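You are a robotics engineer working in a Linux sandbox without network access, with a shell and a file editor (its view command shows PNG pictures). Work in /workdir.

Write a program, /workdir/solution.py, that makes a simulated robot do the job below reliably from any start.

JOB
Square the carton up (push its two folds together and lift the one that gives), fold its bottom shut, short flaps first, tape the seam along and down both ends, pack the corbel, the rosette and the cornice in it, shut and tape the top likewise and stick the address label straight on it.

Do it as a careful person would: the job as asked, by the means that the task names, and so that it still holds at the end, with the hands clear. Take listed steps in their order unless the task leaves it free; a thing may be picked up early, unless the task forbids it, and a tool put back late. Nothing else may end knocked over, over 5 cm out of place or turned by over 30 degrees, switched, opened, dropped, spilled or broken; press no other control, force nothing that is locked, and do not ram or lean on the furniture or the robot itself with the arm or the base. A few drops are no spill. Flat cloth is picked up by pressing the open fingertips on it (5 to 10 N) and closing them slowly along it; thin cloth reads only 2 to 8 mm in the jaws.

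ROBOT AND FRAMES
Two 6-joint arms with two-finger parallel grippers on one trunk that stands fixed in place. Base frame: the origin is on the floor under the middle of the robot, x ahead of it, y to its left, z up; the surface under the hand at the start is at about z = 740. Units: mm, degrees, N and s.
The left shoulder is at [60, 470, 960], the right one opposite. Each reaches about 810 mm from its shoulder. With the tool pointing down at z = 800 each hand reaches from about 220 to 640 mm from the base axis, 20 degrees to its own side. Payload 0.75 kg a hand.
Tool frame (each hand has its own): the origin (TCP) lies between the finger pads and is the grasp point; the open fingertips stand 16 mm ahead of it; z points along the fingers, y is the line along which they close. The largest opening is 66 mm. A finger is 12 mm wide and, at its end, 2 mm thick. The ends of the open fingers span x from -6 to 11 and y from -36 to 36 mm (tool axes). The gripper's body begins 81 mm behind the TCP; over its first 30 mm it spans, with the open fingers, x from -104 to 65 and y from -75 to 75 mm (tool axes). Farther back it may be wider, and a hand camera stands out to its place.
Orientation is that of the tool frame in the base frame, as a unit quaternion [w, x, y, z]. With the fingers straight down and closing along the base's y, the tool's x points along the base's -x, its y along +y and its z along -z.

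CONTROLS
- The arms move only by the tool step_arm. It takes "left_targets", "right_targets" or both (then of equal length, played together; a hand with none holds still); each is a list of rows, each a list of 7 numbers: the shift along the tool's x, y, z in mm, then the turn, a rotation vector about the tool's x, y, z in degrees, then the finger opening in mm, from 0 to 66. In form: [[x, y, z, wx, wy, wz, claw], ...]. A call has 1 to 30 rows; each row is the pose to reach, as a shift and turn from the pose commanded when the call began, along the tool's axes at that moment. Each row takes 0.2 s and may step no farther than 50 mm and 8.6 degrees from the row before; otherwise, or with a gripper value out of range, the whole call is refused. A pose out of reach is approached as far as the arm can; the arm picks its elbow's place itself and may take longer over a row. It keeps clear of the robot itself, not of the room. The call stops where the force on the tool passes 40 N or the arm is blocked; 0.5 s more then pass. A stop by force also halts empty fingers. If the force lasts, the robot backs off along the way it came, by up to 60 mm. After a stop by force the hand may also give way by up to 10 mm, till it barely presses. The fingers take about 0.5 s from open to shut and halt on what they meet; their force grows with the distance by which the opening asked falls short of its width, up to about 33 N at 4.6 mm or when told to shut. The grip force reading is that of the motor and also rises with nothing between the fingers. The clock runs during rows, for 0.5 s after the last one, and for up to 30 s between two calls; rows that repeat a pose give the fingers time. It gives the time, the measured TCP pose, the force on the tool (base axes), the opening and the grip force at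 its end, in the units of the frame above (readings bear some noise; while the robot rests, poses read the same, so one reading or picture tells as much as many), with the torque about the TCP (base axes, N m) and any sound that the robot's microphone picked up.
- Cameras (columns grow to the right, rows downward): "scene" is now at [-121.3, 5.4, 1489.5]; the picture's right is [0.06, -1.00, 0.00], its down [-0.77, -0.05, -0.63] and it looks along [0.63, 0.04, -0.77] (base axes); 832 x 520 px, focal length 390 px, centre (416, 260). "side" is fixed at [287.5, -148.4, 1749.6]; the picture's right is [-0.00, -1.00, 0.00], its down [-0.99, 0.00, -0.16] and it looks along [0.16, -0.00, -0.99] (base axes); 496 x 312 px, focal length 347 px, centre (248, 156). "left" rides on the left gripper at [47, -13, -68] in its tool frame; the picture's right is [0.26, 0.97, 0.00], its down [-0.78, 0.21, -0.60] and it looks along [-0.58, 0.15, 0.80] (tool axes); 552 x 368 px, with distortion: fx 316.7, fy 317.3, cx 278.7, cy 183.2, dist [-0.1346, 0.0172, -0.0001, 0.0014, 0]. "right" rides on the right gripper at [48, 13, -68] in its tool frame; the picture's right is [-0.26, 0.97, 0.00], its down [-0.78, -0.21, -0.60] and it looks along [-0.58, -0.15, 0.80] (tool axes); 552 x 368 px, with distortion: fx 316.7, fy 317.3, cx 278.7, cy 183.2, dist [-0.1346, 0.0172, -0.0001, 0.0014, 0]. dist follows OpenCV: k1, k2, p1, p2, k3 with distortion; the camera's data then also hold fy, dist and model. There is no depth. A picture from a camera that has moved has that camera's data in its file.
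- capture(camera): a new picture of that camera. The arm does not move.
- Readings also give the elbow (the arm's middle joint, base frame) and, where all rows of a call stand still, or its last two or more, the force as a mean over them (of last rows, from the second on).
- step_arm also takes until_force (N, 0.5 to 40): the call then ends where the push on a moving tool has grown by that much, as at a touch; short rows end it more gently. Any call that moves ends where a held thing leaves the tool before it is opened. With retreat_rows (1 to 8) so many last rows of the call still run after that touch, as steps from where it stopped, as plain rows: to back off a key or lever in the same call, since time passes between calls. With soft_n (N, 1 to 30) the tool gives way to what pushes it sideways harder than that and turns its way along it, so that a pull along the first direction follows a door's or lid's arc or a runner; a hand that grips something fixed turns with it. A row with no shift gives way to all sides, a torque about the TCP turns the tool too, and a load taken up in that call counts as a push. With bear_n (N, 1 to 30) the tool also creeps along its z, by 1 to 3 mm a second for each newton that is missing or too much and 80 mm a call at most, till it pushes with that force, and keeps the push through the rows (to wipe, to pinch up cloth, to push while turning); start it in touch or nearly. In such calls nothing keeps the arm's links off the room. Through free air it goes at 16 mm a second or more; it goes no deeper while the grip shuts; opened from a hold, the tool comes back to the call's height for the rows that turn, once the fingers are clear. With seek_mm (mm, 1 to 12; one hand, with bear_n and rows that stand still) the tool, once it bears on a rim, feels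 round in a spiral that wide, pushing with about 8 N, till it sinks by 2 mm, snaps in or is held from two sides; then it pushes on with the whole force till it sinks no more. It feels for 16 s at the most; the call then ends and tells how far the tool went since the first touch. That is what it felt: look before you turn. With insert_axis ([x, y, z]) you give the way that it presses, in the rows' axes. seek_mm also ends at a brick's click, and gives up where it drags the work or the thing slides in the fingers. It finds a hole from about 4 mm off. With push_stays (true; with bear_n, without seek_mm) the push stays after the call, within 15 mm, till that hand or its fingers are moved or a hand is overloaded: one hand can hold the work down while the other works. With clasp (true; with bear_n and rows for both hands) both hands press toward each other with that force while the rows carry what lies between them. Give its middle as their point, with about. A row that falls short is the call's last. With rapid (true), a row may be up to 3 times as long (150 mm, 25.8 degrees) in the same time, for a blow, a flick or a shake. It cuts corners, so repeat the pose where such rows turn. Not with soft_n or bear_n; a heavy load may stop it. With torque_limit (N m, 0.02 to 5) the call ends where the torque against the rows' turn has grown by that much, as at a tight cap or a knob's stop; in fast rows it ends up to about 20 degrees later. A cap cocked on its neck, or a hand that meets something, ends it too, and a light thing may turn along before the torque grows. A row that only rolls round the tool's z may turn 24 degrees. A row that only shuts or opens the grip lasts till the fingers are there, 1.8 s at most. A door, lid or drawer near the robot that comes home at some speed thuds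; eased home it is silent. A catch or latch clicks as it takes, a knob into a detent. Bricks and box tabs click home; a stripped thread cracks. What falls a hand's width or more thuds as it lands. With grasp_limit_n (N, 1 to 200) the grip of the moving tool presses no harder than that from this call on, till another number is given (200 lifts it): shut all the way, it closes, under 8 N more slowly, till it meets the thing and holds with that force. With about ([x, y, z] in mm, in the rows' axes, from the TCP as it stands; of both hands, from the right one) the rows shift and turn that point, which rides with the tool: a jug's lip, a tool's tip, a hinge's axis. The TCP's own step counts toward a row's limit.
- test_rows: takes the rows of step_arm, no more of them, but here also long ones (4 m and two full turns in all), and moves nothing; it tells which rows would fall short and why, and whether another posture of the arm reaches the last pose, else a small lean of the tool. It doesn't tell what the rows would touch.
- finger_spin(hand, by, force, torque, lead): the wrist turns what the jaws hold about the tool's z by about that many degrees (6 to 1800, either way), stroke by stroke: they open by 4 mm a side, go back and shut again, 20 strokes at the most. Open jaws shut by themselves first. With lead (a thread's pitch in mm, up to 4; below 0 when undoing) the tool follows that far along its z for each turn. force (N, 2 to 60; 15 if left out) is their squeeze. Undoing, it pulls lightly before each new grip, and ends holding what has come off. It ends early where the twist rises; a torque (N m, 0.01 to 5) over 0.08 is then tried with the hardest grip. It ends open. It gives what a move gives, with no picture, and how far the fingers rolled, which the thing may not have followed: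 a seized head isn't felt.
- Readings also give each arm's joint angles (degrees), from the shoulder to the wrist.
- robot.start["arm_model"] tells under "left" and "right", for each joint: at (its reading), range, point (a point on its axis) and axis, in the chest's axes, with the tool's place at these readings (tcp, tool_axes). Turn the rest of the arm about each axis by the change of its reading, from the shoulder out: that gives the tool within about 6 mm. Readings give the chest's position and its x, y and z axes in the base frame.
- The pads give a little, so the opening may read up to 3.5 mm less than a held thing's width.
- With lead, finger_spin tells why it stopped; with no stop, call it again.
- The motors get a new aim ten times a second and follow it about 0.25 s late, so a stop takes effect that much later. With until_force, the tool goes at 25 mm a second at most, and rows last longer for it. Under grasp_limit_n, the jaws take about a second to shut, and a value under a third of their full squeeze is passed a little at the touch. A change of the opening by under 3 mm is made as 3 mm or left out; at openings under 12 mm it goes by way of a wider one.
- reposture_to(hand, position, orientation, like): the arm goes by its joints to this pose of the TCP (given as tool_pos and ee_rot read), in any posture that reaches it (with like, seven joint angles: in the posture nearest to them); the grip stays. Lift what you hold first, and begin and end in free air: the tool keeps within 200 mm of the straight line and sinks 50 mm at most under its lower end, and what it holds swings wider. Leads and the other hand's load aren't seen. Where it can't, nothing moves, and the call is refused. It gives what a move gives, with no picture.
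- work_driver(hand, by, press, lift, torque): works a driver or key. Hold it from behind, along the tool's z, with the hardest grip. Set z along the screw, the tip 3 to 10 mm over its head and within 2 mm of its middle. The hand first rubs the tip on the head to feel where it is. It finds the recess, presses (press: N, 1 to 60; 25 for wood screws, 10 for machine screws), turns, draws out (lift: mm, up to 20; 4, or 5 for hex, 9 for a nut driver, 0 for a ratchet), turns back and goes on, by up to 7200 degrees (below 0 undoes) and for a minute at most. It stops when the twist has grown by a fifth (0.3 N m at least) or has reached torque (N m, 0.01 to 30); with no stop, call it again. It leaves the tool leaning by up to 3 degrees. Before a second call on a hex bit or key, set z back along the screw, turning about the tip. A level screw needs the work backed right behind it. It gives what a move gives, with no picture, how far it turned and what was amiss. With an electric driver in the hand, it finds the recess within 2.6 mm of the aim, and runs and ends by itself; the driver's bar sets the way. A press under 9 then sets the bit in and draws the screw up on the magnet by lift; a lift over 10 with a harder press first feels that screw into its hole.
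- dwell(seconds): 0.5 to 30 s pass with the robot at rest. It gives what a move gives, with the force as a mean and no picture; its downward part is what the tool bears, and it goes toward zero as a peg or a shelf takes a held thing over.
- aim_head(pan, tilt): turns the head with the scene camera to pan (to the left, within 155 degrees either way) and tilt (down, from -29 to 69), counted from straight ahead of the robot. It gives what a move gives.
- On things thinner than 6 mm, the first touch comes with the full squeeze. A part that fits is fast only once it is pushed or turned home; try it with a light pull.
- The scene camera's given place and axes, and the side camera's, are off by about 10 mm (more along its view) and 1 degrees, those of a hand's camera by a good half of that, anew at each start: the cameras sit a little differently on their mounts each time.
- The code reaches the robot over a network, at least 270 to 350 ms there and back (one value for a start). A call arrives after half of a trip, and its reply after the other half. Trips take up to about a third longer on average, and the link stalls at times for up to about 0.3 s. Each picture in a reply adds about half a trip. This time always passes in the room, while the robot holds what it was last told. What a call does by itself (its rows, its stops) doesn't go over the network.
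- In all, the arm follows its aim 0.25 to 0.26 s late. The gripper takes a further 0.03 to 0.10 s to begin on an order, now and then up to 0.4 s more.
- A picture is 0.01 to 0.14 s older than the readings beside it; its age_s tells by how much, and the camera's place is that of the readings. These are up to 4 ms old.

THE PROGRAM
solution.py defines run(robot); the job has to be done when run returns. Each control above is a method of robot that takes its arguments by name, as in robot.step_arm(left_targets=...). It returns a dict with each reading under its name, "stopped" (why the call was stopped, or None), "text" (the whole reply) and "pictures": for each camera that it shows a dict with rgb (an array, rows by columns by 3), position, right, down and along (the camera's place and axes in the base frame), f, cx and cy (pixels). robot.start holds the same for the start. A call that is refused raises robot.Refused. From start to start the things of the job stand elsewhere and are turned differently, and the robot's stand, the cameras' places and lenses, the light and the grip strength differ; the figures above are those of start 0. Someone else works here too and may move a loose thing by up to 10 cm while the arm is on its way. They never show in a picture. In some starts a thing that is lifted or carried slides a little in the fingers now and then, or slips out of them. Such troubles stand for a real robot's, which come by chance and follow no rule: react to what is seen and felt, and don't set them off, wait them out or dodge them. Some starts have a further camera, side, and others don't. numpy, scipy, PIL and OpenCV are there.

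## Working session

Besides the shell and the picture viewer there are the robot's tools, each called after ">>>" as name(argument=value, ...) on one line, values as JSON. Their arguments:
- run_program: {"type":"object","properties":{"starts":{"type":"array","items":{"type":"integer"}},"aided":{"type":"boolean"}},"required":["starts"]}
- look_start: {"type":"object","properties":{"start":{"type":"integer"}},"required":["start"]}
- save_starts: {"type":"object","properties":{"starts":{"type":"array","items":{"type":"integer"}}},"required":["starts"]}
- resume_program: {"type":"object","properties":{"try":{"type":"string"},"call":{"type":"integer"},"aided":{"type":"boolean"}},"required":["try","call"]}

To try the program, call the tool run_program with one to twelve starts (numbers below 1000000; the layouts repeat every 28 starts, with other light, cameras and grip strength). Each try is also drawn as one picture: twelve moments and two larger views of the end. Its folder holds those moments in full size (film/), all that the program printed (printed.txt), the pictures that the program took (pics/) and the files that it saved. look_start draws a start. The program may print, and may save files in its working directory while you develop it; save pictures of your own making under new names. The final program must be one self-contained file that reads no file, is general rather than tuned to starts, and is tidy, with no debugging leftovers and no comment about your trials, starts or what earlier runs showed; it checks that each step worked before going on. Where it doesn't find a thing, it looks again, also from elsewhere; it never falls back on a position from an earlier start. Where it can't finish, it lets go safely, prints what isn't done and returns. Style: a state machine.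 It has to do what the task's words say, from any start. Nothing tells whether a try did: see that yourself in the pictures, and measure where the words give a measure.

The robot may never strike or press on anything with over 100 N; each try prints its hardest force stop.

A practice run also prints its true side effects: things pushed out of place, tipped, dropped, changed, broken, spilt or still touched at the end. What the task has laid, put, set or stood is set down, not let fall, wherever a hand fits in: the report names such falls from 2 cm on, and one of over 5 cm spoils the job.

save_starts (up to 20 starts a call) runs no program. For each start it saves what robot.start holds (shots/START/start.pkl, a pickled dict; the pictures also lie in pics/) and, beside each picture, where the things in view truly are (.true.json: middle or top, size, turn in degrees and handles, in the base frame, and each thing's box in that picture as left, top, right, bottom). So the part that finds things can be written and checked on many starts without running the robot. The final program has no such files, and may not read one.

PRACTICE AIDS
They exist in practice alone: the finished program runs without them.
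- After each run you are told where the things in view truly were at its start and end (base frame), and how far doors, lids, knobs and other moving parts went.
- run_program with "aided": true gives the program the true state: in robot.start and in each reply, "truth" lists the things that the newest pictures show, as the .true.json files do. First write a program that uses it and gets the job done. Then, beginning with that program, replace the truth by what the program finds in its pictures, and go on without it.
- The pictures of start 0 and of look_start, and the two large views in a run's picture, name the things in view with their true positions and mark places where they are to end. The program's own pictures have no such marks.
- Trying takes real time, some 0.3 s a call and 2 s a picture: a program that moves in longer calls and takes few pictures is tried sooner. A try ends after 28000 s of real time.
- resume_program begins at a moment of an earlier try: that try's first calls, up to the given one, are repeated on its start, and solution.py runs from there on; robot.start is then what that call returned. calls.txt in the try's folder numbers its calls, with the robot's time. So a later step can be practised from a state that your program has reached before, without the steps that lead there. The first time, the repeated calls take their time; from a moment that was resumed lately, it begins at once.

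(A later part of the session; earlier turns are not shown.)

```bash
cd /workdir; cat src/job3.py src/rig.py
```

```text
    # Packing

    def pinch_wall(self):
        """Takes the nearer long wall and its upright flap between the right fingers."""
        rig = self.rig
        self.ways.transit("right", self.rim().tip(0, -76.5, 115), grip=66, within=4)
        self.eyes.align("right", "carton")
        rig.go(right=self.rim().tip(0, -76.5, 85), speed=80, within=4)
        rig.go(right=self.rim().tip(0, -76.5, -10), speed=80, grips={"right": 50}, within=3)
        rig.fingers("right", 0)

    def to_bench(self):
        self.rest("left")
        self.pinch_wall()
        self.swing_carton(self.bench(-125, -41, 51), 0)
        self.let_go("right", self.rim().tip(0, -76.5, 110), 50)
        self.see_carton()
        return "pack"

    def pack(self):
        """Takes the next piece and sets it down in the carton, the hand leaning so that it fits between the flaps."""
        rig, right = self.rig, self.right
        if len(self.packed) == len(ITEMS):
            return "fold_top"
        name = list(ITEMS)[len(self.packed)]
        shift, lean, s, z, tilt = PACKING[name]
        grasp = self.choose_grasp(name, self.eyes.places[name], ["right"], (shift,), (lean,), lambda grasp: not grasp.tilt)
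        if grasp is None:
            raise Trouble(f"the {name} is out of reach")
        if not self.take(name, grasp):
            return "pack"

        def stowing(height, short=0):
            return self.rim().tip(s - short, 46, z + height, 90, 26, 0, -tilt)
        self.ways.transit("right", stowing(190, 10), within=4)
        self.see_carton()
        rig.go(right=stowing(110, 10), speed=100, within=3)
        rig.go(right=stowing(14, 10), speed=80, within=4)
        if right.opening < WIDTH[name] - 8:
            raise Trouble(f"the {name} slipped out")
        rig.move(right=stowing(10), speed=40)
        rig.touch("right", stowing(4), -1.5 * EZ, 9)
        right.cargo, right.load = np.zeros((0, 3)), 0.0
        self.let_go("right", [stowing(40, 4), stowing(180, 10)], WIDTH[name] + 11)
        self.packed.append(name)
        return "pack"

    # Shutting the top

    def hold_far_end(self, retreat):
        """Folds the far short flap in with the right hand, which leans so as to hold it clear of the long flaps."""
        rig, left, right = self.rig, self.left, self.right

        def folding(angle, radius, off):
            inward, z = swing(angle, radius, off)
            return self.rim().tip(107 - inward, -15, z - 4, 172, 26 + angle / 4)
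        self.ways.transit("right", folding(0, 100, 25), grip=0, within=4)
        rig.go(right=folding(0, 56, 22), speed=80)
        for angles in ((0, 15, 30), (45, 60), (75, 90, 96)):
            c, s = cs(min(angles[-1], 90))
            left.push, right.push = self.rim().vector(5 * c, 0, 0), 4.5 * self.rim().vector(-c, 0, -s)
            rig.move(left.want, [folding(angle, 52 - angle / 10, 7) for angle in angles], speed=60)
        self.let_go("left", retreat)
        self.see_carton((95, 95, 0, 0), SHUT, (5, 3))

    def fold_top(self):
        self.pinch_wall()
        retreat = self.crease(0, 1)
        self.let_go("right", self.rim().tip(0, -76.5, 110), 50)
        self.hold_far_end(retreat)
        self.fold_far_flap()
        self.let_go("right", [self.right.want @ pose(-25 * EZ), self.rim().tip(125, -20, 100, 168, 30)], 0)
        self.see_carton((95, 95, 90, 0), SHUT, (5, 3))
        self.ways.transit("right", self.rim().tip(60, -75, 110, -90, 0, -90), grip=50, within=4)
        self.rig.go(right=self.rim().tip(60, -72, 60, -90, 0, -90), speed=80)
        self.fold_near_flap(self.rim())
        self.rest("right")
        self.see_carton(SHUT, SHUT, (5, 3))
        return "tape_top"

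    def tape_top(self):
        self.tape()
        self.rest()
        self.see_carton(doubt=(8, 4))
        return "take_label"

    # Labelling

    def label_pinch(self, place, slope, back=0.0, up=0.0):
        """The tool's pose with the label's near end between the fingertips, which slope down along it."""
        askew, roll = self.label_grasp
        return place @ placed(0, 0, 0, 90) @ tip((-43 - back, 0, up), turn(EY, slope) @ aim(askew, 90, roll))

    def label_place(self):
        return self.rim().T @ placed(0, -32, 3, -90)

    def take_label(self):
        """Pinches the end of the label that stands out of the feeder and peels it off."""
        rig, right, eyes = self.rig, self.right, self.eyes
        solids = self.ways.obstacles(None, "label")

        def worth(choice):
            slope, *self.label_grasp = choice
            poses = [self.label_pinch(eyes.places["label"], slope, back, 0.3 * back) for back in (0, 25, 50)]
            easy = sum(at_ease(right, T) for T in poses + [self.label_pinch(self.label_place(), 26)])
            return 30 * easy + min(self.ways.room("right", poses, 40, solids).min(), 22) - 0.3 * slope - 0.2 * abs(choice[1])
        slope, *self.label_grasp = max(itertools.product((20, 28, 36), (0, -8, -16, 12), (-90, 90)), key=worth)
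        if not self.sight("right", "label", lambda place: self.label_pinch(place, slope, 50, 55)):
            return "take_label"
        rig.go(right=self.label_pinch(eyes.places["label"], slope, 32, 20), speed=80)
        eyes.look("right", "label")
        place = eyes.places["label"]
        rig.go(right=self.label_pinch(place, slope, 20, 9), speed=60, grips={"right": 36})
        rig.go(right=self.label_pinch(place, slope, 0, 3), speed=50)
        rig.fingers("right", 0)
        rig.move(right=[self.label_pinch(place, slope, back, up) for back, up in ((8, 18), (50, 80), (65, 115))], speed=50)
        right.cargo = vec(0, 0, 16) + 100 * (right.want[:3, 2] - 0.2 * EZ) @ right.want[:3, :3] + [38 * EX, -38 * EX]
        return "stick_label"

    def stick_label(self):
        """Lays the label down from its far end, holds it there to free the fingers, and dabs it on all over."""
        rig, left, right = self.rig, self.left, self.right

        def laying(angle, up=0.0):
            c, s = cs(angle)
            return self.label_pinch(self.label_place(), 26, 100 * c - 100, 100 * s + up)
        self.see_carton()
        self.ways.transit("right", laying(38, 25), within=2)
        right.cargo = np.zeros((0, 3))
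        rig.move(right=[laying(angle) for angle in (38, 30, 22, 14, 7, 4)], speed=40)
        rig.fingers("right", 14)
        for s, z in ((10, 0), (20, 0), (30, 60)):
            rig.move(right=shifted(right.want, self.rim().vector(-s, 0, z)), speed=50)
        self.rest()
        return "dab_label"

    def dab_label(self):
        """Presses the label on, row by row."""
        rig, right, eyes = self.rig, self.right, self.eyes
        eyes.expect("label", self.label_place(), lying(8, 5, 1.5))
        if "label" not in eyes.look("scene", "carton", "label"):
            raise Trouble("the label does not lie on the carton")
        label = Frame(eyes.places["label"] @ placed(0, 0, 0, 90))
        self.ways.transit("right", label.tip(45, 0, 30, 0, 10), grip=44, within=3)
        for s in (45, 22, 0, -22, -45):
            rig.go(right=label.tip(s, 0, 14, 0, 10), within=3)
            rig.press("right", label.tip(s, 0, 1, 0, 10), 8)
            right.push = np.zeros(3)
            rig.move(right=label.tip(s, 0, 16, 0, 10), speed=80)
        self.rest()
        return "done"


SAG = vec(0.0, 1.8, 1.2, 2.5, 1.8, 0.0)
FRICTION = vec(0.12, 0.55, 0.55, 0.25, 0.3, 0.2)
STIFFNESS = np.radians(vec(75.0, 130.0, 160.0, 30.0, 60.0, 20.0))


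class Trouble(Exception):
    """A step did not work."""


class Arm:
    """One arm: where it is meant to be, what it was told, where it reads, and how its joints give."""

    def __init__(self, hand):
        self.hand = hand
        self.play, self.run, self.nudge = np.zeros(6), np.zeros(6), np.zeros(6)
        self.give = np.c_[SAG, FRICTION, np.zeros((6, 2))]
        self.doubt = np.array([np.diag([(0.3 * s) ** 2, (0.5 * f) ** 2, (0.4 * s) ** 2, 0.04])
                               for s, f in zip(SAG, FRICTION)])
        self.grip, self.load, self.push, self.point = 66.0, 0.0, np.zeros(3), np.zeros(3)
        self.bias, self.cargo = np.zeros(6), np.zeros((0, 3))
        self.reading = self.at = self.told = self.want = self.q = self.q_want = None
        self.force = self.moment = self.opening = self.squeeze = None

    def read(self, reply):
        h = self.hand
        self.reading = pose(reply[h + "_tool_pos"], from_quat(reply[h + "_ee_rot"]))
        self.at = nudged(self.reading, self.bias)
        self.q = np.delete(np.array(reply[h + "_joint angles"], float), 2)
        q = inverse(h, self.reading, self.q)
        if q is not None and np.abs(q - self.q).max() < 1.0:
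            self.q = q
        self.force, self.moment = np.array(reply[h + "_ft_force"]), np.array(reply[h + "_moment"])
        self.opening, self.squeeze = reply[h + "_opening"], reply[h + "_grasp_force"]

    def correct(self, bias):
        """Takes a new estimate of the twist from the read pose of the tool to its true one."""
        self.want, self.at, self.bias = nudged(self.as_read(self.want), bias), nudged(self.reading, bias), bias

    def as_read(self, T):
        return nudged(T, -self.bias)

    def rest_here(self, told=None):
        self.told, self.want, self.q_want = self.reading if told is None else told, self.at, self.q.copy()
        self.play[:] = self.run[:] = 0
        self.keep_order()
        self.doubt[:, 3, 3] += (FRICTION + 0.1) ** 2

    def terms(self, q):
        lever = -jacobian(self.hand, q)[2]
        return np.c_[lever, -self.play, lever * self.load, np.ones(6)]

    def lead(self, q):
        """By how much each joint's command has to differ from its angle."""
        return self.push @ jacobian(self.hand, q, self.point)[:3] / STIFFNESS - (self.terms(q) * self.give).sum(1)

    def keep_order(self, change=0.0):
        q = inverse(self.hand, self.told, self.q_want)
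        if q is not None:
            self.nudge = np.clip(q + change - self.q_want - self.lead(self.q_want), -3, 3)

    def check(self, path):
        q = self.q_want
        for T in path:
            q = inverse(self.hand, self.as_read(T), q)
            if margin(q) < 0:
                raise Trouble(f"the {self.hand} hand cannot reach {np.round(tip_of(T))}")

    def order(self, T):
        """The command that makes the soft joints come to rest at T."""
        q = inverse(self.hand, self.as_read(T), self.q_want)
        dq = q - self.q_want
        self.play = np.clip(self.play + dq / 0.2, -1, 1)
        self.run = np.where(dq * self.run >= 0, self.run + dq, dq)
        self.nudge *= math.exp(-np.abs(dq[:3]).max() / 1.5 - np.abs(dq[3:]).max() / 4.0)
        self.want, self.q_want = T, q
        return forward(self.hand, q + self.lead(q) + self.nudge)[0]

    def learn(self):
        """After a move through free air: a Kalman step on each joint's sag and friction."""
        q = inverse(self.hand, self.told, self.q)
        if q is None:
            return
        for j, x in enumerate(self.terms(self.q_want)):
            if abs(self.run[j]) > 1.0:
                P = self.doubt[j]
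                P[3, 3] += 0.01
                gain = P @ x / (x @ P @ x + (0.03 if j < 3 else 0.1))
                self.give[j] += gain * np.clip(self.q[j] - q[j] - x @ self.give[j], -1.5, 1.5)
                P -= np.outer(gain, x @ P)
        self.give[:, 1] = np.clip(self.give[:, 1], 0.3 * FRICTION, 2.5 * FRICTION)
        self.run[:] = 0
        self.keep_order()

    def trim(self):
        """Changes the command by the distance between the wanted and the read pose."""
        error = self.q_want - self.q
        error[np.abs(error) < 0.08] = 0
        play = np.where((error * self.play > 0.5 * np.abs(error)) | (error == 0), self.play, 0.7 * np.sign(error))
        change = 0.9 * error + self.give[:, 1] * (play - self.play)
        self.play = play
        self.keep_order(change)


class Rig:
    """Moves both arms along paths of base-frame poses."""

    def __init__(self, robot):
        self.robot = robot
        self.left, self.right = Arm("left"), Arm("right")
        self.arms = {"left": self.left, "right": self.right}
        self.clock, self.reply, self.sounds = 0.0, None, []
        self.read(robot.start)
        for arm in self.arms.values():
            arm.rest_here()

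    def read(self, reply):
        for arm in self.arms.values():
            arm.read(reply)
        self.clock, self.reply = reply["clock"], reply
        self.sounds += [word for line in reply.get("text", "").splitlines() if line.startswith("heard:")
                        for word in line[6:].replace(",", " ").split()]

    def other(self, hand):
        return self.right if hand == "left" else self.left

    def look(self, camera):
        return Camera(self.robot.capture(camera=camera)["pictures"][camera])

    def wait(self, seconds):
        self.read(self.robot.dwell(seconds=seconds))

    def move(self, left=None, right=None, speed=150.0, grips=None, hold=0, may_stop=False, **options):
        """Runs through the poses given for each hand (lists of equal length). If it may stop, it tells why it did."""
        paths = {h: [p] if isinstance(p, np.ndarray) else list(p)
                 for h, p in (("left", left), ("right", right)) if p is not None}
        for h, g in (grips or {}).items():
            self.arms[h].grip = g
        step, twist = min(speed * 0.2, 36.0), min(max(speed * 0.045, 2.0), 6.0)
        rows = {h: [] for h in paths}
        for k in range(max(len(p) for p in paths.values())):
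            legs = {h: (p[min(k, len(p)) - 1] if k else self.arms[h].want, p[min(k, len(p) - 1)])
                    for h, p in paths.items()}
            n = max(1, math.ceil(max(max(d / step, a / twist) for d, a in (gap(*leg) for leg in legs.values()))))
            for h, leg in legs.items():
                rows[h] += [blend(*leg, (i + 1) / n) for i in range(n)]
        for h in rows:
            self.arms[h].check(rows[h])
            rows[h] += rows[h][-1:] * hold
        count, hitches = len(next(iter(rows.values()))), 0
        while count:
            wants, done = {h: arm.want for h, arm in self.arms.items()}, math.ceil(count / math.ceil(count / 28))
            stop = self.send({h: r[:done] for h, r in rows.items()}, options)
            if stop and self.harmless(stop) and hitches < 2:
                done = int(np.argmin([sum(sum(gap(r[k], self.arms[h].at)) for h, r in rows.items()) for k in range(done)]))
                rows, hitches = {h: rows.get(h, [wants[h]] * count) for h in SIDE}, hitches + 1
            elif stop and may_stop:
                return stop
            elif stop:
                raise Trouble(f"a move was stopped ({stop.split(';')[0]})")
            rows, count = {h: r[done:] for h, r in rows.items()}, count - done
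        return None

    def harmless(self, stop):
        """Whether a stop only tells of a row that fell short, or of a pinch that eased in a hand that carries nothing."""
        return stop == "out of reach" or "left the tool" in stop and not any(
            arm.load for h, arm in self.arms.items() if h + " hand" in stop)

    def send(self, rows, options):
        orders = {h: [self.arms[h].order(T) for T in r] for h, r in rows.items()}
        jumps = [gap(self.arms[h].told, o[0]) for h, o in orders.items()]
        extra = math.ceil(max(max(d / 48.0, a / 8.3) for d, a in jumps)) - 1
        targets = {}
        for h, o in orders.items():
            arm = self.arms[h]
            o[:0] = [blend(arm.told, o[0], (i + 1) / (extra + 1)) for i in range(extra)]
            steps = [inv(arm.told) @ T for T in o]
            targets[h + "_targets"] = [[*D[:3, 3].tolist(), *rotvec(D[:3, :3]).tolist(), float(arm.grip)] for D in steps]
        self.read(self.robot.step_arm(**targets, **options))
        stop = self.reply["stopped"]
        for h, o in orders.items():
            arm = self.arms[h]
            if h + " hand out of reach" in self.reply["text"]:
                stop = stop or "out of reach"
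                arm.rest_here(forward(h, arm.q + arm.lead(arm.q))[0])
            elif not self.reply["stopped"] and "bear_n" not in options:
                arm.told = o[-1]
            elif stop and "row's line" in self.reply["text"]:
                line = [blend(A, B, s) for A, B in zip([arm.told] + o, o) for s in np.linspace(0, 1, 6)]
                arm.rest_here(min(line, key=lambda T: np.dot(gap(T, arm.reading), (1.0, 0.5))))
            else:
                arm.rest_here()
        if stop and "now the measured one" in self.reply["text"]:
            for arm in self.arms.values():
                arm.rest_here()
        return stop

    def settle(self, *hands, within=1.5, rounds=3):
        """Trims the commands till the hands read where they are meant to be."""
        for _ in range(rounds):
            off = [h for h in hands if np.dot(gap(self.arms[h].at, self.arms[h].want), (1.0, 1.0)) > within + 0.5]
            if not off:
                return
            for h in off:
                self.arms[h].trim()
            self.send({h: [self.arms[h].want] * 2 for h in off}, {})

    def go(self, left=None, right=None, within=1.5, **options):
        """A move through free air that ends where it is meant to."""
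        self.move(left, right, **options)
        hands = [h for h, p in (("left", left), ("right", right)) if p is not None]
        for h in hands:
            self.arms[h].learn()
        self.settle(*hands, within=within)

    def touch(self, hand, T, push, reach=12.0):
        """Goes to T and on along the push till the tool stops following; then it bears there with that push."""
        arm, way = self.arms[hand], unit(push)
        arm.push = np.asarray(push, float)
        for beyond in np.arange(0.0, reach + 0.1, 3.0):
            if self.move(**{hand: shifted(T, beyond * way)}, speed=40, hold=1, may_stop=True):
                return True
            lag = (arm.want[:3, 3] - arm.at[:3, 3]) @ way
            if lag > 1.5:
                play = arm.play.copy()
                arm.order(shifted(arm.want, -lag * way))
                arm.play = play
                self.move(**{hand: arm.want}, may_stop=True)
                return True
        return False

    def press(self, hand, T, force):
        """Feels for the surface under the fingertips at about T, and bears down on it."""
        arm = self.arms[hand]
        self.touch(hand, T, -6 * EZ)
        for push in (force, force - 3, force - 6):
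            arm.push = -push * EZ
            if not self.move(**{hand: arm.want}, hold=1, may_stop=True):
                return

    def bear(self, paths, force):
        """Comes down on the first pose of each hand's path and presses on along the rest of it."""
        self.move(**{h: [p[0] @ pose(-3 * EZ)] * 6 + p[1:] for h, p in paths.items()}, speed=50, may_stop=True, bear_n=force)

    def fingers(self, hand, opening, **options):
        self.arms[hand].grip = opening
        self.read(self.robot.step_arm(**{hand + "_targets": [[0.0] * 6 + [float(opening)]] * 2}, **options))
        stop, wants = self.reply["stopped"], (self.left.want, self.right.want)
        if stop and "now the measured one" in self.reply["text"]:
            for arm in self.arms.values():
                arm.rest_here()
            if self.harmless(stop):
                self.move(*wants, hold=1)
        return self.arms[hand].opening
```

```bash
cd /workdir; cat src/ways.py src/eyes.py src/shapes.py src/space.py
```

```text
def by_joints(arm, start, end):
    """The path on which the joints turn evenly from one posture to another."""
    n = math.ceil(np.abs((end - start) * vec(2, 2, 1.5, 1, 1, 1)).max() / 5.01 + 1e-6)
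    return [nudged(forward(arm.hand, start + (end - start) * s)[0], arm.bias) for s in np.linspace(0, 1, n + 1)[1:]]


def around(hand, A, B):
    """The two level paths round the shoulder on which the tool turns about the vertical, and little else."""
    S, M = shoulder(hand), B[:3, :3] @ A[:3, :3].T
    yaw = math.degrees(math.atan2(M[1, 0] - M[0, 1], M[0, 0] + M[1, 1]))
    rest = rotvec(turn(EZ, -yaw) @ M)
    ends = [vec(np.hypot(*(T[:2, 3] - S[:2])), bearing(hand, T[:3, 3]), T[2, 3]) for T in (A, B)]
    for yaw in (yaw, yaw - math.copysign(360, yaw)):
        path, steps = [], max(gap(A, B)[0] / 28, abs(yaw) / 5.8, np.linalg.norm(rest) / 5.8, 1)
        for u in np.linspace(0, 1, math.ceil(steps) + 1)[1:]:
            r, a, z = ends[0] * (1 - u) + ends[1] * u
            path.append(pose(vec(*(S[:2] + r * vec(*cs(a))), z), turn(EZ, yaw * u) @ from_rotvec(rest * u) @ A[:3, :3]))
        yield path


def stretch(arm, T):
    """How far the wrist is from the shoulder."""
    T = arm.as_read(T)
    return np.linalg.norm(T[:3, 3] - HAND * T[:3, 2] - shoulder(arm.hand))


def at_ease(arm, T):
    """Whether the arm reaches T with its wrist bent down and with room to give."""
    if stretch(arm, T) > 590:
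        return False
    q = posture(arm.hand, arm.as_read(T))
    return margin(q) > 6 and q[4] > 18


def easiest(arm, point):
    """The fingertips at a point, leaning away from the shoulder no more than the arm's length asks."""
    for lean in range(12, 50):
        T = tip(point, aim(bearing(arm.hand, point), lean))
        if stretch(arm, T) < 575 + 0.3 * lean:
            return T
    raise Trouble(f"the {arm.hand} hand cannot reach {np.round(point)}")


def lifted(arm, T, height):
    """A pose raised, and drawn toward the shoulder where the arm would else be too short."""
    T = raised(T, height)
    wrist = T[:3, 3] - HAND * T[:3, 2] - shoulder(arm.hand)
    over = math.hypot(*wrist[:2]) - math.sqrt(max(580 ** 2 - wrist[2] ** 2, 1))
    return shifted(T, -max(over, 0) * unit(wrist * (1, 1, 0))) if height > 0 else T


class Ways:
    """Takes a hand through free air, round the room, the things that the eyes know of and the other arm."""

    def __init__(self, rig, eyes):
        self.rig, self.eyes, self.edge, self.back = rig, eyes, 190.0, 655.0

    def obstacles(self, hand, but=None):
        room = [block((self.edge, 1100), (-800, 1100), (500, TABLE)), block((-200, -90), (-70, 70), (800, 1600)),
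                block((self.back, 1100), (-320, 1100), (TABLE, TABLE + 340)), block((-200, 1100), (-900, -700), (0, 2000)),
                block((self.edge + 90, 1100), (270, 1100), (TABLE, TABLE + 70))]
        return room + self.eyes.blockers(but) + (arm_solids(self.rig.other(hand), 0.0) if hand else [])

    def room(self, hand, poses, opening, solids, fingers=True):
        """The distance of the hand and what it holds from the solids at each pose."""
        points = np.vstack([BODY, fingers_at(opening), self.rig.arms[hand].cargo]) if fingers else BODY
        return clearance(np.array([apply(T, points) for T in poses]), solids)

    def routes(self, arm, T, end):
        """Paths from where the arm is to the posture end at T, the low ones first."""
        hand, heights = arm.hand, [tip_of(P)[2] for P in (arm.want, T)]
        level = max(heights) - np.array(heights)
        for lifts in (level, level + 45, np.zeros(2), level + 90, level + 150, level + 220, level * 0 + 60):
            A, B = (lifted(arm, P, lift) for P, lift in zip((arm.want, T), lifts))
            up, down = dense([arm.want, A], 28), dense([T, B], 28)
            (m0, rise), (m1, fall) = (follow(hand, map(arm.as_read, p), q) for p, q in ((up, arm.q_want), (down, end)))
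            if min(m0, m1) > 0:
                for path in around(hand, A, B):
                    least, angles = follow(hand, map(arm.as_read, path), rise[-1])
                    if least > 2 and np.abs(angles[-1] - fall[-1]).max() < 1:
                        yield up + path + down[-2::-1] + [T]
                yield up + by_joints(arm, rise[-1], fall[-1]) + down[-2::-1] + [T]

    def transit(self, hand, T, grip=None, speed=170.0, within=1.5):
        """Goes to T on the lowest way that is free."""
        arm = self.rig.arms[hand]
        self.eyes.relax(hand)
        opening, solids, end = max(arm.opening, grip or 0), self.obstacles(hand), posture(hand, arm.as_read(T))
        if margin(end) < 0:
            raise Trouble(f"the {hand} hand cannot reach {np.round(tip_of(T))}")
        best, way = -np.inf, None
        for path in self.routes(arm, T, end):
            path = [arm.want] + path
            room = self.room(hand, path, opening, solids)
            run = np.cumsum([0] + [np.dot(gap(A, B), (1, 2)) for A, B in zip(path, path[1:])])
            spare = (room - np.minimum(32, np.minimum(room[0] + 0.15 * run, room[-1] + 0.15 * (run[-1] - run)))).min()
            if spare > best + 3:
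                best, way = spare, path[1:]
            if best > -8:
                break
        if best < -26:
            raise Trouble(f"there is no free way for the {hand} hand")
        grip = arm.grip if grip is None else grip
        self.rig.go(**{hand: way}, speed=speed, within=within, grips={hand: max(grip, arm.grip)})
        arm.grip = grip


# How each thing's colour differs from the table's: mean and spread of brightness, red over green, green over blue.
TINTS = {"carton": [((0.35, 0.22, 0.38), (0.5, 0.12, 0.17))], "corbel": [((0.85, -0.05, 0.0), (0.3, 0.13, 0.16))],
         "rosette": [((0.6, 0.24, 0.04), (0.35, 0.09, 0.13))], "cornice": [((0.3, 0.2, 0.72), (0.55, 0.13, 0.2))],
         "gun": [((-0.35, 1.0, 0.23), (0.6, 0.25, 0.2)), ((-0.05, 0.46, 0.95), (0.6, 0.15, 0.25))],
         "label": [((0.85, 0.03, 0.08), (0.35, 0.15, 0.16))]}
# Each thing's shape, the headings at which its plan is tried, and the turns that the plan does not tell apart.
SOUGHT = {"carton": (FLAT, range(-45, 50, 5), (0,)), "gun": (GUN, range(0, 360, 10), (0,)),
          "cornice": (CORNICE, range(0, 180, 12), (0, 180)), "rosette": (ROSETTE, range(0, 90, 15), (0,)),
          "corbel": (CORBEL, range(0, 180, 12), (0, 180)), "label": (LABEL, range(-135, -40, 10), (0,))}


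def lever(d):
    """Turns a twist about one point into the same motion about a point that lies d from it."""
    A = np.eye(6)
    A[:3, 3:] = np.radians(np.cross(np.eye(3), d)).T
    return A


def along(R):
    return np.kron(np.eye(2), R)


def lying(shift, angle, height=0.7):
    """The covariance of a thing that lies level."""
    return np.diag(vec(shift, shift, height, 0.3, 0.3, angle) ** 2)


class Chart:
    """A level of the work area as a view shows it from above, in colours that count from the table's."""

    STEP = 4.0

    def __init__(self, view, z, blockers):
        self.xs, self.ys = np.arange(-40.0, 800.0, self.STEP), np.arange(-720.0, 300.0, self.STEP)
        self.points = np.stack([*np.meshgrid(self.xs, self.ys, indexing="ij"), np.full((len(self.xs), len(self.ys)), z)], -1)
        camera, eye = view.camera, view.camera.T[:3, 3]
        rays = self.points.reshape(-1, 3) - eye
        clear = (nearest(blockers, eye, rays) > 1) & (rays @ camera.T[:3, 2] > 0.5 * np.linalg.norm(rays, axis=1))
        self.seen = (camera.sample(self.points, view.free) > 0.5) & clear.reshape(self.points.shape[:2])
        tints = camera.sample(self.points, view.log) @ np.float32([[1 / 3, 1, 0], [1 / 3, -1, 1], [1 / 3, 0, -1]])
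        x, y = self.points[..., 0], self.points[..., 1]
        table = tints[self.seen & (x > 300) & (x < 660) & (y > -250)]
        table = table if len(table) > 50 else tints.reshape(-1, 3)
        usual = np.median(table[table[:, 2] <= np.percentile(table[:, 2], 40)], axis=0)
        for _ in range(4):
            usual = np.average(table, 0, np.exp(-0.5 * (((table - usual) / (0.4, 0.08, 0.1)) ** 2).sum(1)) + 1e-12)
        self.tints = tints - usual

    def likeness(self, name):
        return np.max([np.exp(-0.3 * (((self.tints - m) / s) ** 2).sum(-1)) for m, s in TINTS[name]], axis=0)

    def near_edge(self):
        """Where the table begins: a step in brightness all along it, or else under the robot's deck."""
        seen = self.seen[6:] & self.seen[:-6] & (self.ys > -600)
        step = self.tints[6:, :, 0] - self.tints[:-6, :, 0]
        rise = [np.percentile(s[k], 35) if k.sum() > 40 and x < 420 else 0.0 for x, s, k in zip(self.xs[3:], step, seen)]
        return self.xs[3 + np.argmax(np.convolve(rise, np.ones(5), "same"))] if max(rise) > 0.35 else 190.0

    def places(self, name, shape, headings, count=5):
        """Where, and how turned, the shape's plan covers the thing's colour best, with none of it around."""
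        like = np.float32((self.likeness(name) - 0.3) * self.seen)
        corners = np.vstack([s.corners for s in shape.solids])[:, :2]
        half = int(np.linalg.norm(corners, axis=1).max() / self.STEP) + 6
        scores = []
        for heading in headings:
            plan = np.zeros((2 * half + 1,) * 2, np.uint8)
            for s in shape.at(placed(0, 0, 0, heading)):
                cv2.fillConvexPoly(plan, cv2.convexHull(np.int32(np.rint(s.corners[:, 1::-1] / self.STEP)) + half), 1)
            ring = cv2.dilate(plan, np.ones((11, 11), np.uint8)) - cv2.dilate(plan, np.ones((3, 3), np.uint8))
            inside, around_it = [cv2.filter2D(image, -1, np.float32(k / k.sum()), borderType=cv2.BORDER_CONSTANT)
                                 for image, k in ((like, plan), (np.maximum(like, 0), ring))]
            scores.append(inside - 0.8 * around_it)
        best, turned = np.max(scores, axis=0), np.argmax(scores, axis=0)
        for _ in range(count):
            i, j = np.unravel_index(np.argmax(best), best.shape)
            if best[i, j] > 0.03:
                yield self.xs[i], self.ys[j], headings[turned[i, j]], float(best[i, j])
            best[max(i - 10, 0):i + 11, max(j - 10, 0):j + 11] = -1


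class Eyes:
    """One Kalman filter for where the things are and for how far the cameras and hands are off."""

    SLOTS = ("scene", "left", "right", "glance", "carton", "corbel", "rosette", "cornice", "gun", "label")

    def __init__(self, rig):
        self.rig, self.places, self.shapes, self.mounts, self.view = rig, {}, {}, {}, None
        self.slot = {name: slice(6 * i, 6 * i + 6) for i, name in enumerate(self.SLOTS)}
        self.errors = {name: np.zeros(6) for name in self.SLOTS[:4]}
        self.P = np.eye(6 * len(self.SLOTS))
        self.reset("scene", np.diag(vec(9, 9, 14, 1.0, 1.0, 1.0) ** 2))
        for hand in SIDE:
            self.reset(hand, np.diag(vec(3, 3, 3.5, 3, 3, 3) ** 2))

    def reset(self, name, covariance):
        k = self.slot[name]
        self.P[k], self.P[:, k] = 0, 0
        self.P[k, k] = covariance

    def expect(self, name, T, covariance, shape=None):
        self.places[name], self.shapes[name] = T, shape or self.shapes[name]
        self.reset(name, covariance)

    def loosen(self, name, covariance):
        self.P[self.slot[name], self.slot[name]] += covariance

    def forget(self, name):
        self.places.pop(name, None)

    def relax(self, hand):
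        """Drops the part of a hand's correction that holds only near its last look."""
        self.rig.arms[hand].correct(self.errors[hand])

    def calibrate(self, hand, camera):
        """Finds where a hand's camera sits from how it sees the open fingers."""
        arm = self.rig.arms[hand]
        camera.T = inv(arm.reading) @ camera.T
        eye = pose(camera.T[:3, 3])
        fingers = Shape([s.moved(inv(eye)) for s in finger_solids(arm.opening)], DARK, 0.0)
        fit = Fit(View(camera), fingers, eye, np.diag(vec(5, 4, 6, 0.4, 0.4, 0.4) ** 2))
        self.mounts[hand] = eye @ inv(fit.T) @ camera.T
        return fit.quality > 0.7

    def glance(self, source):
        """Takes a picture and masks the robot in it."""
        camera, arms = self.rig.look(source), self.rig.arms
        hiding = [s for hand, arm in arms.items() if hand != source for s in arm_solids(arm)]
        self.source, self.errors["glance"] = source, np.zeros(6)
        self.reset("glance", np.diag((vec(3, 3, 2.5, 0.6, 0.6, 0.5) * (1.0 if source in arms else 0.2)) ** 2))
        if source in arms:
            self.relax(source)
            camera.T = arms[source].at @ self.mounts[source]
            hiding += [s.moved(arms[source].at) for s in finger_solids(arms[source].opening, 1.5, 85.0)]
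        self.mounted = camera.T
        self.place_camera(camera)
        self.view = View(camera, hiding)

    def place_camera(self, camera):
        error = self.errors[self.source] + self.errors["glance"]
        if self.source in SIDE:
            arm = self.rig.arms[self.source]
            arm.correct(error)
            camera.T = arm.at @ self.mounts[self.source]
        else:
            camera.T = self.mounted @ nudged(np.eye(4), error)

    def sensitivity(self, name):
        """How the twist by which a thing appears off depends on each error."""
        H, p = np.zeros((6, len(self.P))), self.places[name][:3, 3]
        if self.source in SIDE:
            A = lever(p - self.rig.arms[self.source].at[:3, 3])
        else:
            A = lever(p - self.view.camera.T[:3, 3]) @ along(self.view.camera.T[:3, :3])
        H[:, self.slot[name]], H[:, self.slot[self.source]], H[:, self.slot["glance"]] = np.eye(6), -A, -A
        return H

    def blockers(self, but=None):
        others = {name: T for name, T in self.places.items() if name != but}
        fixed = [ROBOT_DECK] + [FEEDER.moved(T) for name, T in others.items() if name == "label"]
        return fixed + [s for name, T in others.items() for s in self.shapes[name].at(T)]

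    def fit(self, name, draws=3000):
        H = self.sensitivity(name)
        spread = H @ self.P @ H.T + np.diag(vec(1, 1, 1, 0.3, 0.3, 0.5) ** 2)
        return Fit(self.view, self.shapes[name], self.places[name], spread, self.blockers(name), draws)

    def take(self, name, fit):
        H, noise = self.sensitivity(name), np.diag(vec(0.8, 0.8, 0.8, 0.4, 0.4, 0.5) ** 2)
        gain = self.P @ H.T @ np.linalg.inv(np.eye(6) + fit.known @ (H @ self.P @ H.T + noise))
        change = gain @ (fit.known + np.linalg.inv(fit.spread)) @ fit.twist
        self.P -= gain @ fit.known @ H @ self.P
        self.P = (self.P + self.P.T) / 2
        for key in self.errors:
            self.errors[key] = self.errors[key] + change[self.slot[key]]
        for key in self.places:
            self.places[key] = nudged(self.places[key], change[self.slot[key]])
        self.place_camera(self.view.camera)

    def spot(self, name, quality=0.48, widely=True):
        """Whether the last picture shows a thing about where it is expected; its place is then refined."""
        fit, sure = self.fit(name), self.P.copy()
        if widely and fit.quality < 0.7 and fit.count > 5:
            self.loosen(name, lying(9, 4, 1.5))
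            wide = self.fit(name, 5000)
            if wide.quality > max(fit.quality + 0.05, quality) and wide.count > fit.count:
                fit = wide
            else:
                self.P = sure
        found = fit.quality > quality and fit.count > 14
        if found:
            self.take(name, fit)
        return found

    def look(self, source, *names):
        self.glance(source)
        return [name for name in names if name in self.places and self.spot(name)]

    def align(self, hand, name):
        """Corrects a hand's place by a thing whose own place is known, if its camera shows enough of it."""
        self.glance(hand)
        return self.spot(name, 0.5, False)

    def search(self, name, foot):
        """Looks for a thing all over the last picture, with its origin at the height foot."""
        shape, headings, turns = SOUGHT[name]
        self.forget(name)
        top = foot + 0.75 * max(s.corners[:, 2].max() for s in shape.solids)
        blockers, fits = self.blockers(), []
        for x, y, heading, score in Chart(self.view, top, blockers).places(name, shape, headings):
            for extra in turns:
                fit = Fit(self.view, shape, placed(x, y, foot, heading + extra), lying(7, 7, 8), blockers, 1000)
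                fits.append((fit.score + score, fit))
            if max(f.quality for _, f in fits) > 0.7:
                break
        if fits:
            fit = max(fits, key=lambda f: f[0])[1]
            eye, p = self.view.camera.T[:3, 3], fit.T[:3, 3]
            p = eye + (p - eye) * (foot - eye[2]) / (p[2] - eye[2])
            self.expect(name, placed(*p, heading_of(fit.T)), lying(8, 5), shape)
            if self.spot(name, 0.7 if name == "label" else 0.62):
                return True
        self.forget(name)
        return False


WARM, PALE, PINK, DARK = (1.0, 0.0, -0.8), (0.5, 0.3, 0.2), (1.2, -0.6, -0.3), (-0.33, -0.34, -0.33)


def finger_solids(opening, grow=0.0, length=70.0):
    def ring(side, d):
        x0, x1 = -1.75 - 0.354 * d - grow, 7.78 + 0.203 * d + grow
        inner, outer = opening / 2 - 1.09 + 0.096 * d - grow, opening / 2 + 0.4 + 0.43 * d + grow
        return [(x, side * y, 16.0 - d) for x, y in ((x0, inner), (x1, inner), (x1, outer), (x0, outer))]
    return [Solid(ring(side, -grow), ring(side, length)) for side in (-1, 1)]


def extruded(profile, y):
    return Solid(*[[(x, side, z) for x, z in profile] for side in y])


CORBEL = Shape([block((-42.5, -34), (-24, 24), (0, 50)),
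                extruded([(-34, 0), (-5, 0), (-5, 37), (-17, 46.5), (-26, 46), (-34, 42)], (-21, 21)),
                extruded([(-5, 0), (10, 0), (10, 28), (-5, 37)], (-21, 21)),
                extruded([(10, 0), (42.5, 0), (42.5, 19), (30, 24), (10, 28)], (-21, 21))], PALE, doubt=0.6)
CORNICE = Shape([block((-55, 55), (-22, 22), (0, 18.5)), block((-54.5, 54.5), (5, 22), (18.5, 34))]
                + [block((x - 6.5, x + 6.5), (-14.5, 5), (18.5, 29)) for x in range(-42, 43, 21)], WARM)
ROSETTE = Shape([block((-26, 26), (-26, 26), (0, 21))], PINK)
FLAT = Shape([block((-48, 48), (-30, 181.5), (0, 3)), block((-124, 124), (-27, 177), (0, 3)),
              block((-120, 120), (-177, -33), (0, 3)), block((-44, 44), (30, 181.5), (6, 9)),
              block((-120, 120), (33, 178), (6, 9)), block((-48, 48), (-180.5, 30), (7.5, 10.5)),
              block((-124, 124), (-177, 28), (7.5, 10.5))], WARM, 0.3)
LABEL = Shape([block((-38, 38), (-57, 57), (-0.3, 0))], PALE, 0.0)
FEEDER = block((-62, 62), (-36, 88), (-75, -2))
HANDLE = [(24, -16), (38, -16), (42, -12), (42, 12), (38, 16), (24, 16), (20, 12), (20, -12)]
GUN = Shape([drum(-104.5, 58, 54, (-24, 24), 24), Solid(*[[(x, y, z) for y, z in HANDLE] for x in (-296, -164)]),
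             drum(0, 0, 12, (-24, 24), 10)], (1.0, -0.4, -0.6), 0.4, 0.3)
ITEMS = {"corbel": CORBEL, "rosette": ROSETTE, "cornice": CORNICE}
ROBOT_DECK = block((-130, 190), (-700, 700), (790, DECK - 1))
UPRIGHT, SHUT = (0, 0, 0, 0), (90, 90, 90, 90)


def carton(upper, lower, skew=0.0):
    """The opened carton about its middle. For each end, the angles of its flaps at -s, +s, +n and -n."""
    solids = []
    for k, (heading, out, wide, high) in enumerate(((180, 105, 75, 44), (0, 105, 75, 44), (90, 75, 105, 48), (-90, 75, 105, 48))):
        wall = pose(out * vec(*cs(heading), 0), turn(EZ, heading))
        solids.append(block((-1.5, 1.5), (-wide - 1.5, wide + 1.5), (-high, high)).moved(wall))
        for end, angle in ((1, upper[k]), (-1, lower[k])):
            flap = block((-1.5, 1.5), (3 - wide, wide - 3), (0, 76 * end))
            solids.append(flap.moved(wall @ pose(end * high * EZ, turn(EY, -end * angle))))
    shear = np.eye(4)
    shear[:2, 1] = cs(skew)[::-1]
    return Shape([s.moved(shear) for s in solids], WARM, 0.5, 0.3)


def arm_solids(arm, grow=7.0):
    joints = forward(arm.hand, arm.q)[1]
    boxes = (((-22, 22), (-75, 75), (-135, -81)), ((-105, 0), (-25, 25), (-149, -98)),
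             ((0, 65), (-28, 28), (-100, -59)), ((-35, 35), (-38, 38), (-233, -135)))
    hand = [block(*[(a - grow, b + grow) for a, b in box]) for box in boxes] + finger_solids(arm.opening, 0.6 * grow, 95.0)
    return [rod(joints[0] - 130 * EZ, joints[0], 63 + grow), rod(joints[0], joints[2], 68 + grow),
            rod(joints[2], joints[3], 48 + grow)] + [s.moved(arm.at) for s in hand]


TABLE, DECK = 740.0, 833.0


def cs(degrees):
    return math.cos(math.radians(degrees)), math.sin(math.radians(degrees))


def tip(point, R):
    """The tool pose that has the middle between the fingertips at a point."""
    return pose(np.asarray(point, float) - 16.0 * R[:, 2], R)


def tip_of(T):
    return T[:3, 3] + 16.0 * T[:3, 2]


def raised(T, height):
    return shifted(T, height * EZ)


def heading_of(T):
    return math.degrees(math.atan2(T[1, 0], T[0, 0]))


def placed(x, y, z, heading):
    return pose(vec(x, y, z), turn(EZ, heading))


def bearing(hand, point):
    d = point - shoulder(hand)
    return math.degrees(math.atan2(d[1], d[0]))


def lattice(x, y, z, step=19.0):
    """Points on the faces of a box."""
    axes = [np.linspace(a, b, max(2, math.ceil(abs(b - a) / step) + 1)) for a, b in (x, y, z)]
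    P = np.stack(np.meshgrid(*axes, indexing="ij"), -1).reshape(-1, 3)
    return P[((P == P.min(0)) | (P == P.max(0))).any(1)]


BODY = np.vstack([lattice((-22, 22), (-75, 75), (-135, -81)), lattice((-104, -66), (-24, 24), (-137, -98)),
                  lattice((28, 65), (-28, 28), (-100, -60)), lattice((-32, 32), (-32, 32), (-225, -135), 32.0)])


def fingers_at(opening):
    """Points on the outer corners of both fingers, in the tool frame."""
    return np.array([(a * (6 + 0.3 * d), b * (opening / 2 + 2 + 0.27 * d), 16.0 - d)
                     for d in (0, 8, 16, 30, 45, 60, 80) for a in (-1, 0, 1) for b in (-1, 1)])


def clearance(points, solids):
    """For each set of points, its least distance from the solids."""
    return np.min([(points @ s.normals.T - s.offsets).max(-1).min(-1) for s in solids], axis=0)


def swing(angle, radius, off):
    """How far inward of its hinge and how high a point is that stands off the outer face of a folding flap."""
    c, s = cs(angle)
    return radius * s - off * c, radius * c + off * s


class Frame:
    """Coordinates on a thing: s along its heading, n to the left of that, z up from a level on it."""

    def __init__(self, foot, level=0.0):
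        self.heading = heading_of(foot)
        self.T = placed(*(foot[:3, 3] + level * EZ), self.heading)

    def point(self, s, n, z):
        return apply(self.T, vec(s, n, z))

    def vector(self, s, n, z):
        return self.T[:3, :3] @ vec(s, n, z)

    def tip(self, s, n, z, heading=0.0, lean=0.0, roll=0.0, tilt=0.0):
        """Fingertips at a point; a tilt tips the fingers to the left of their heading."""
        h = self.heading + heading
        return tip(self.point(s, n, z), turn(vec(*cs(h), 0), tilt) @ aim(h, lean, roll))
```

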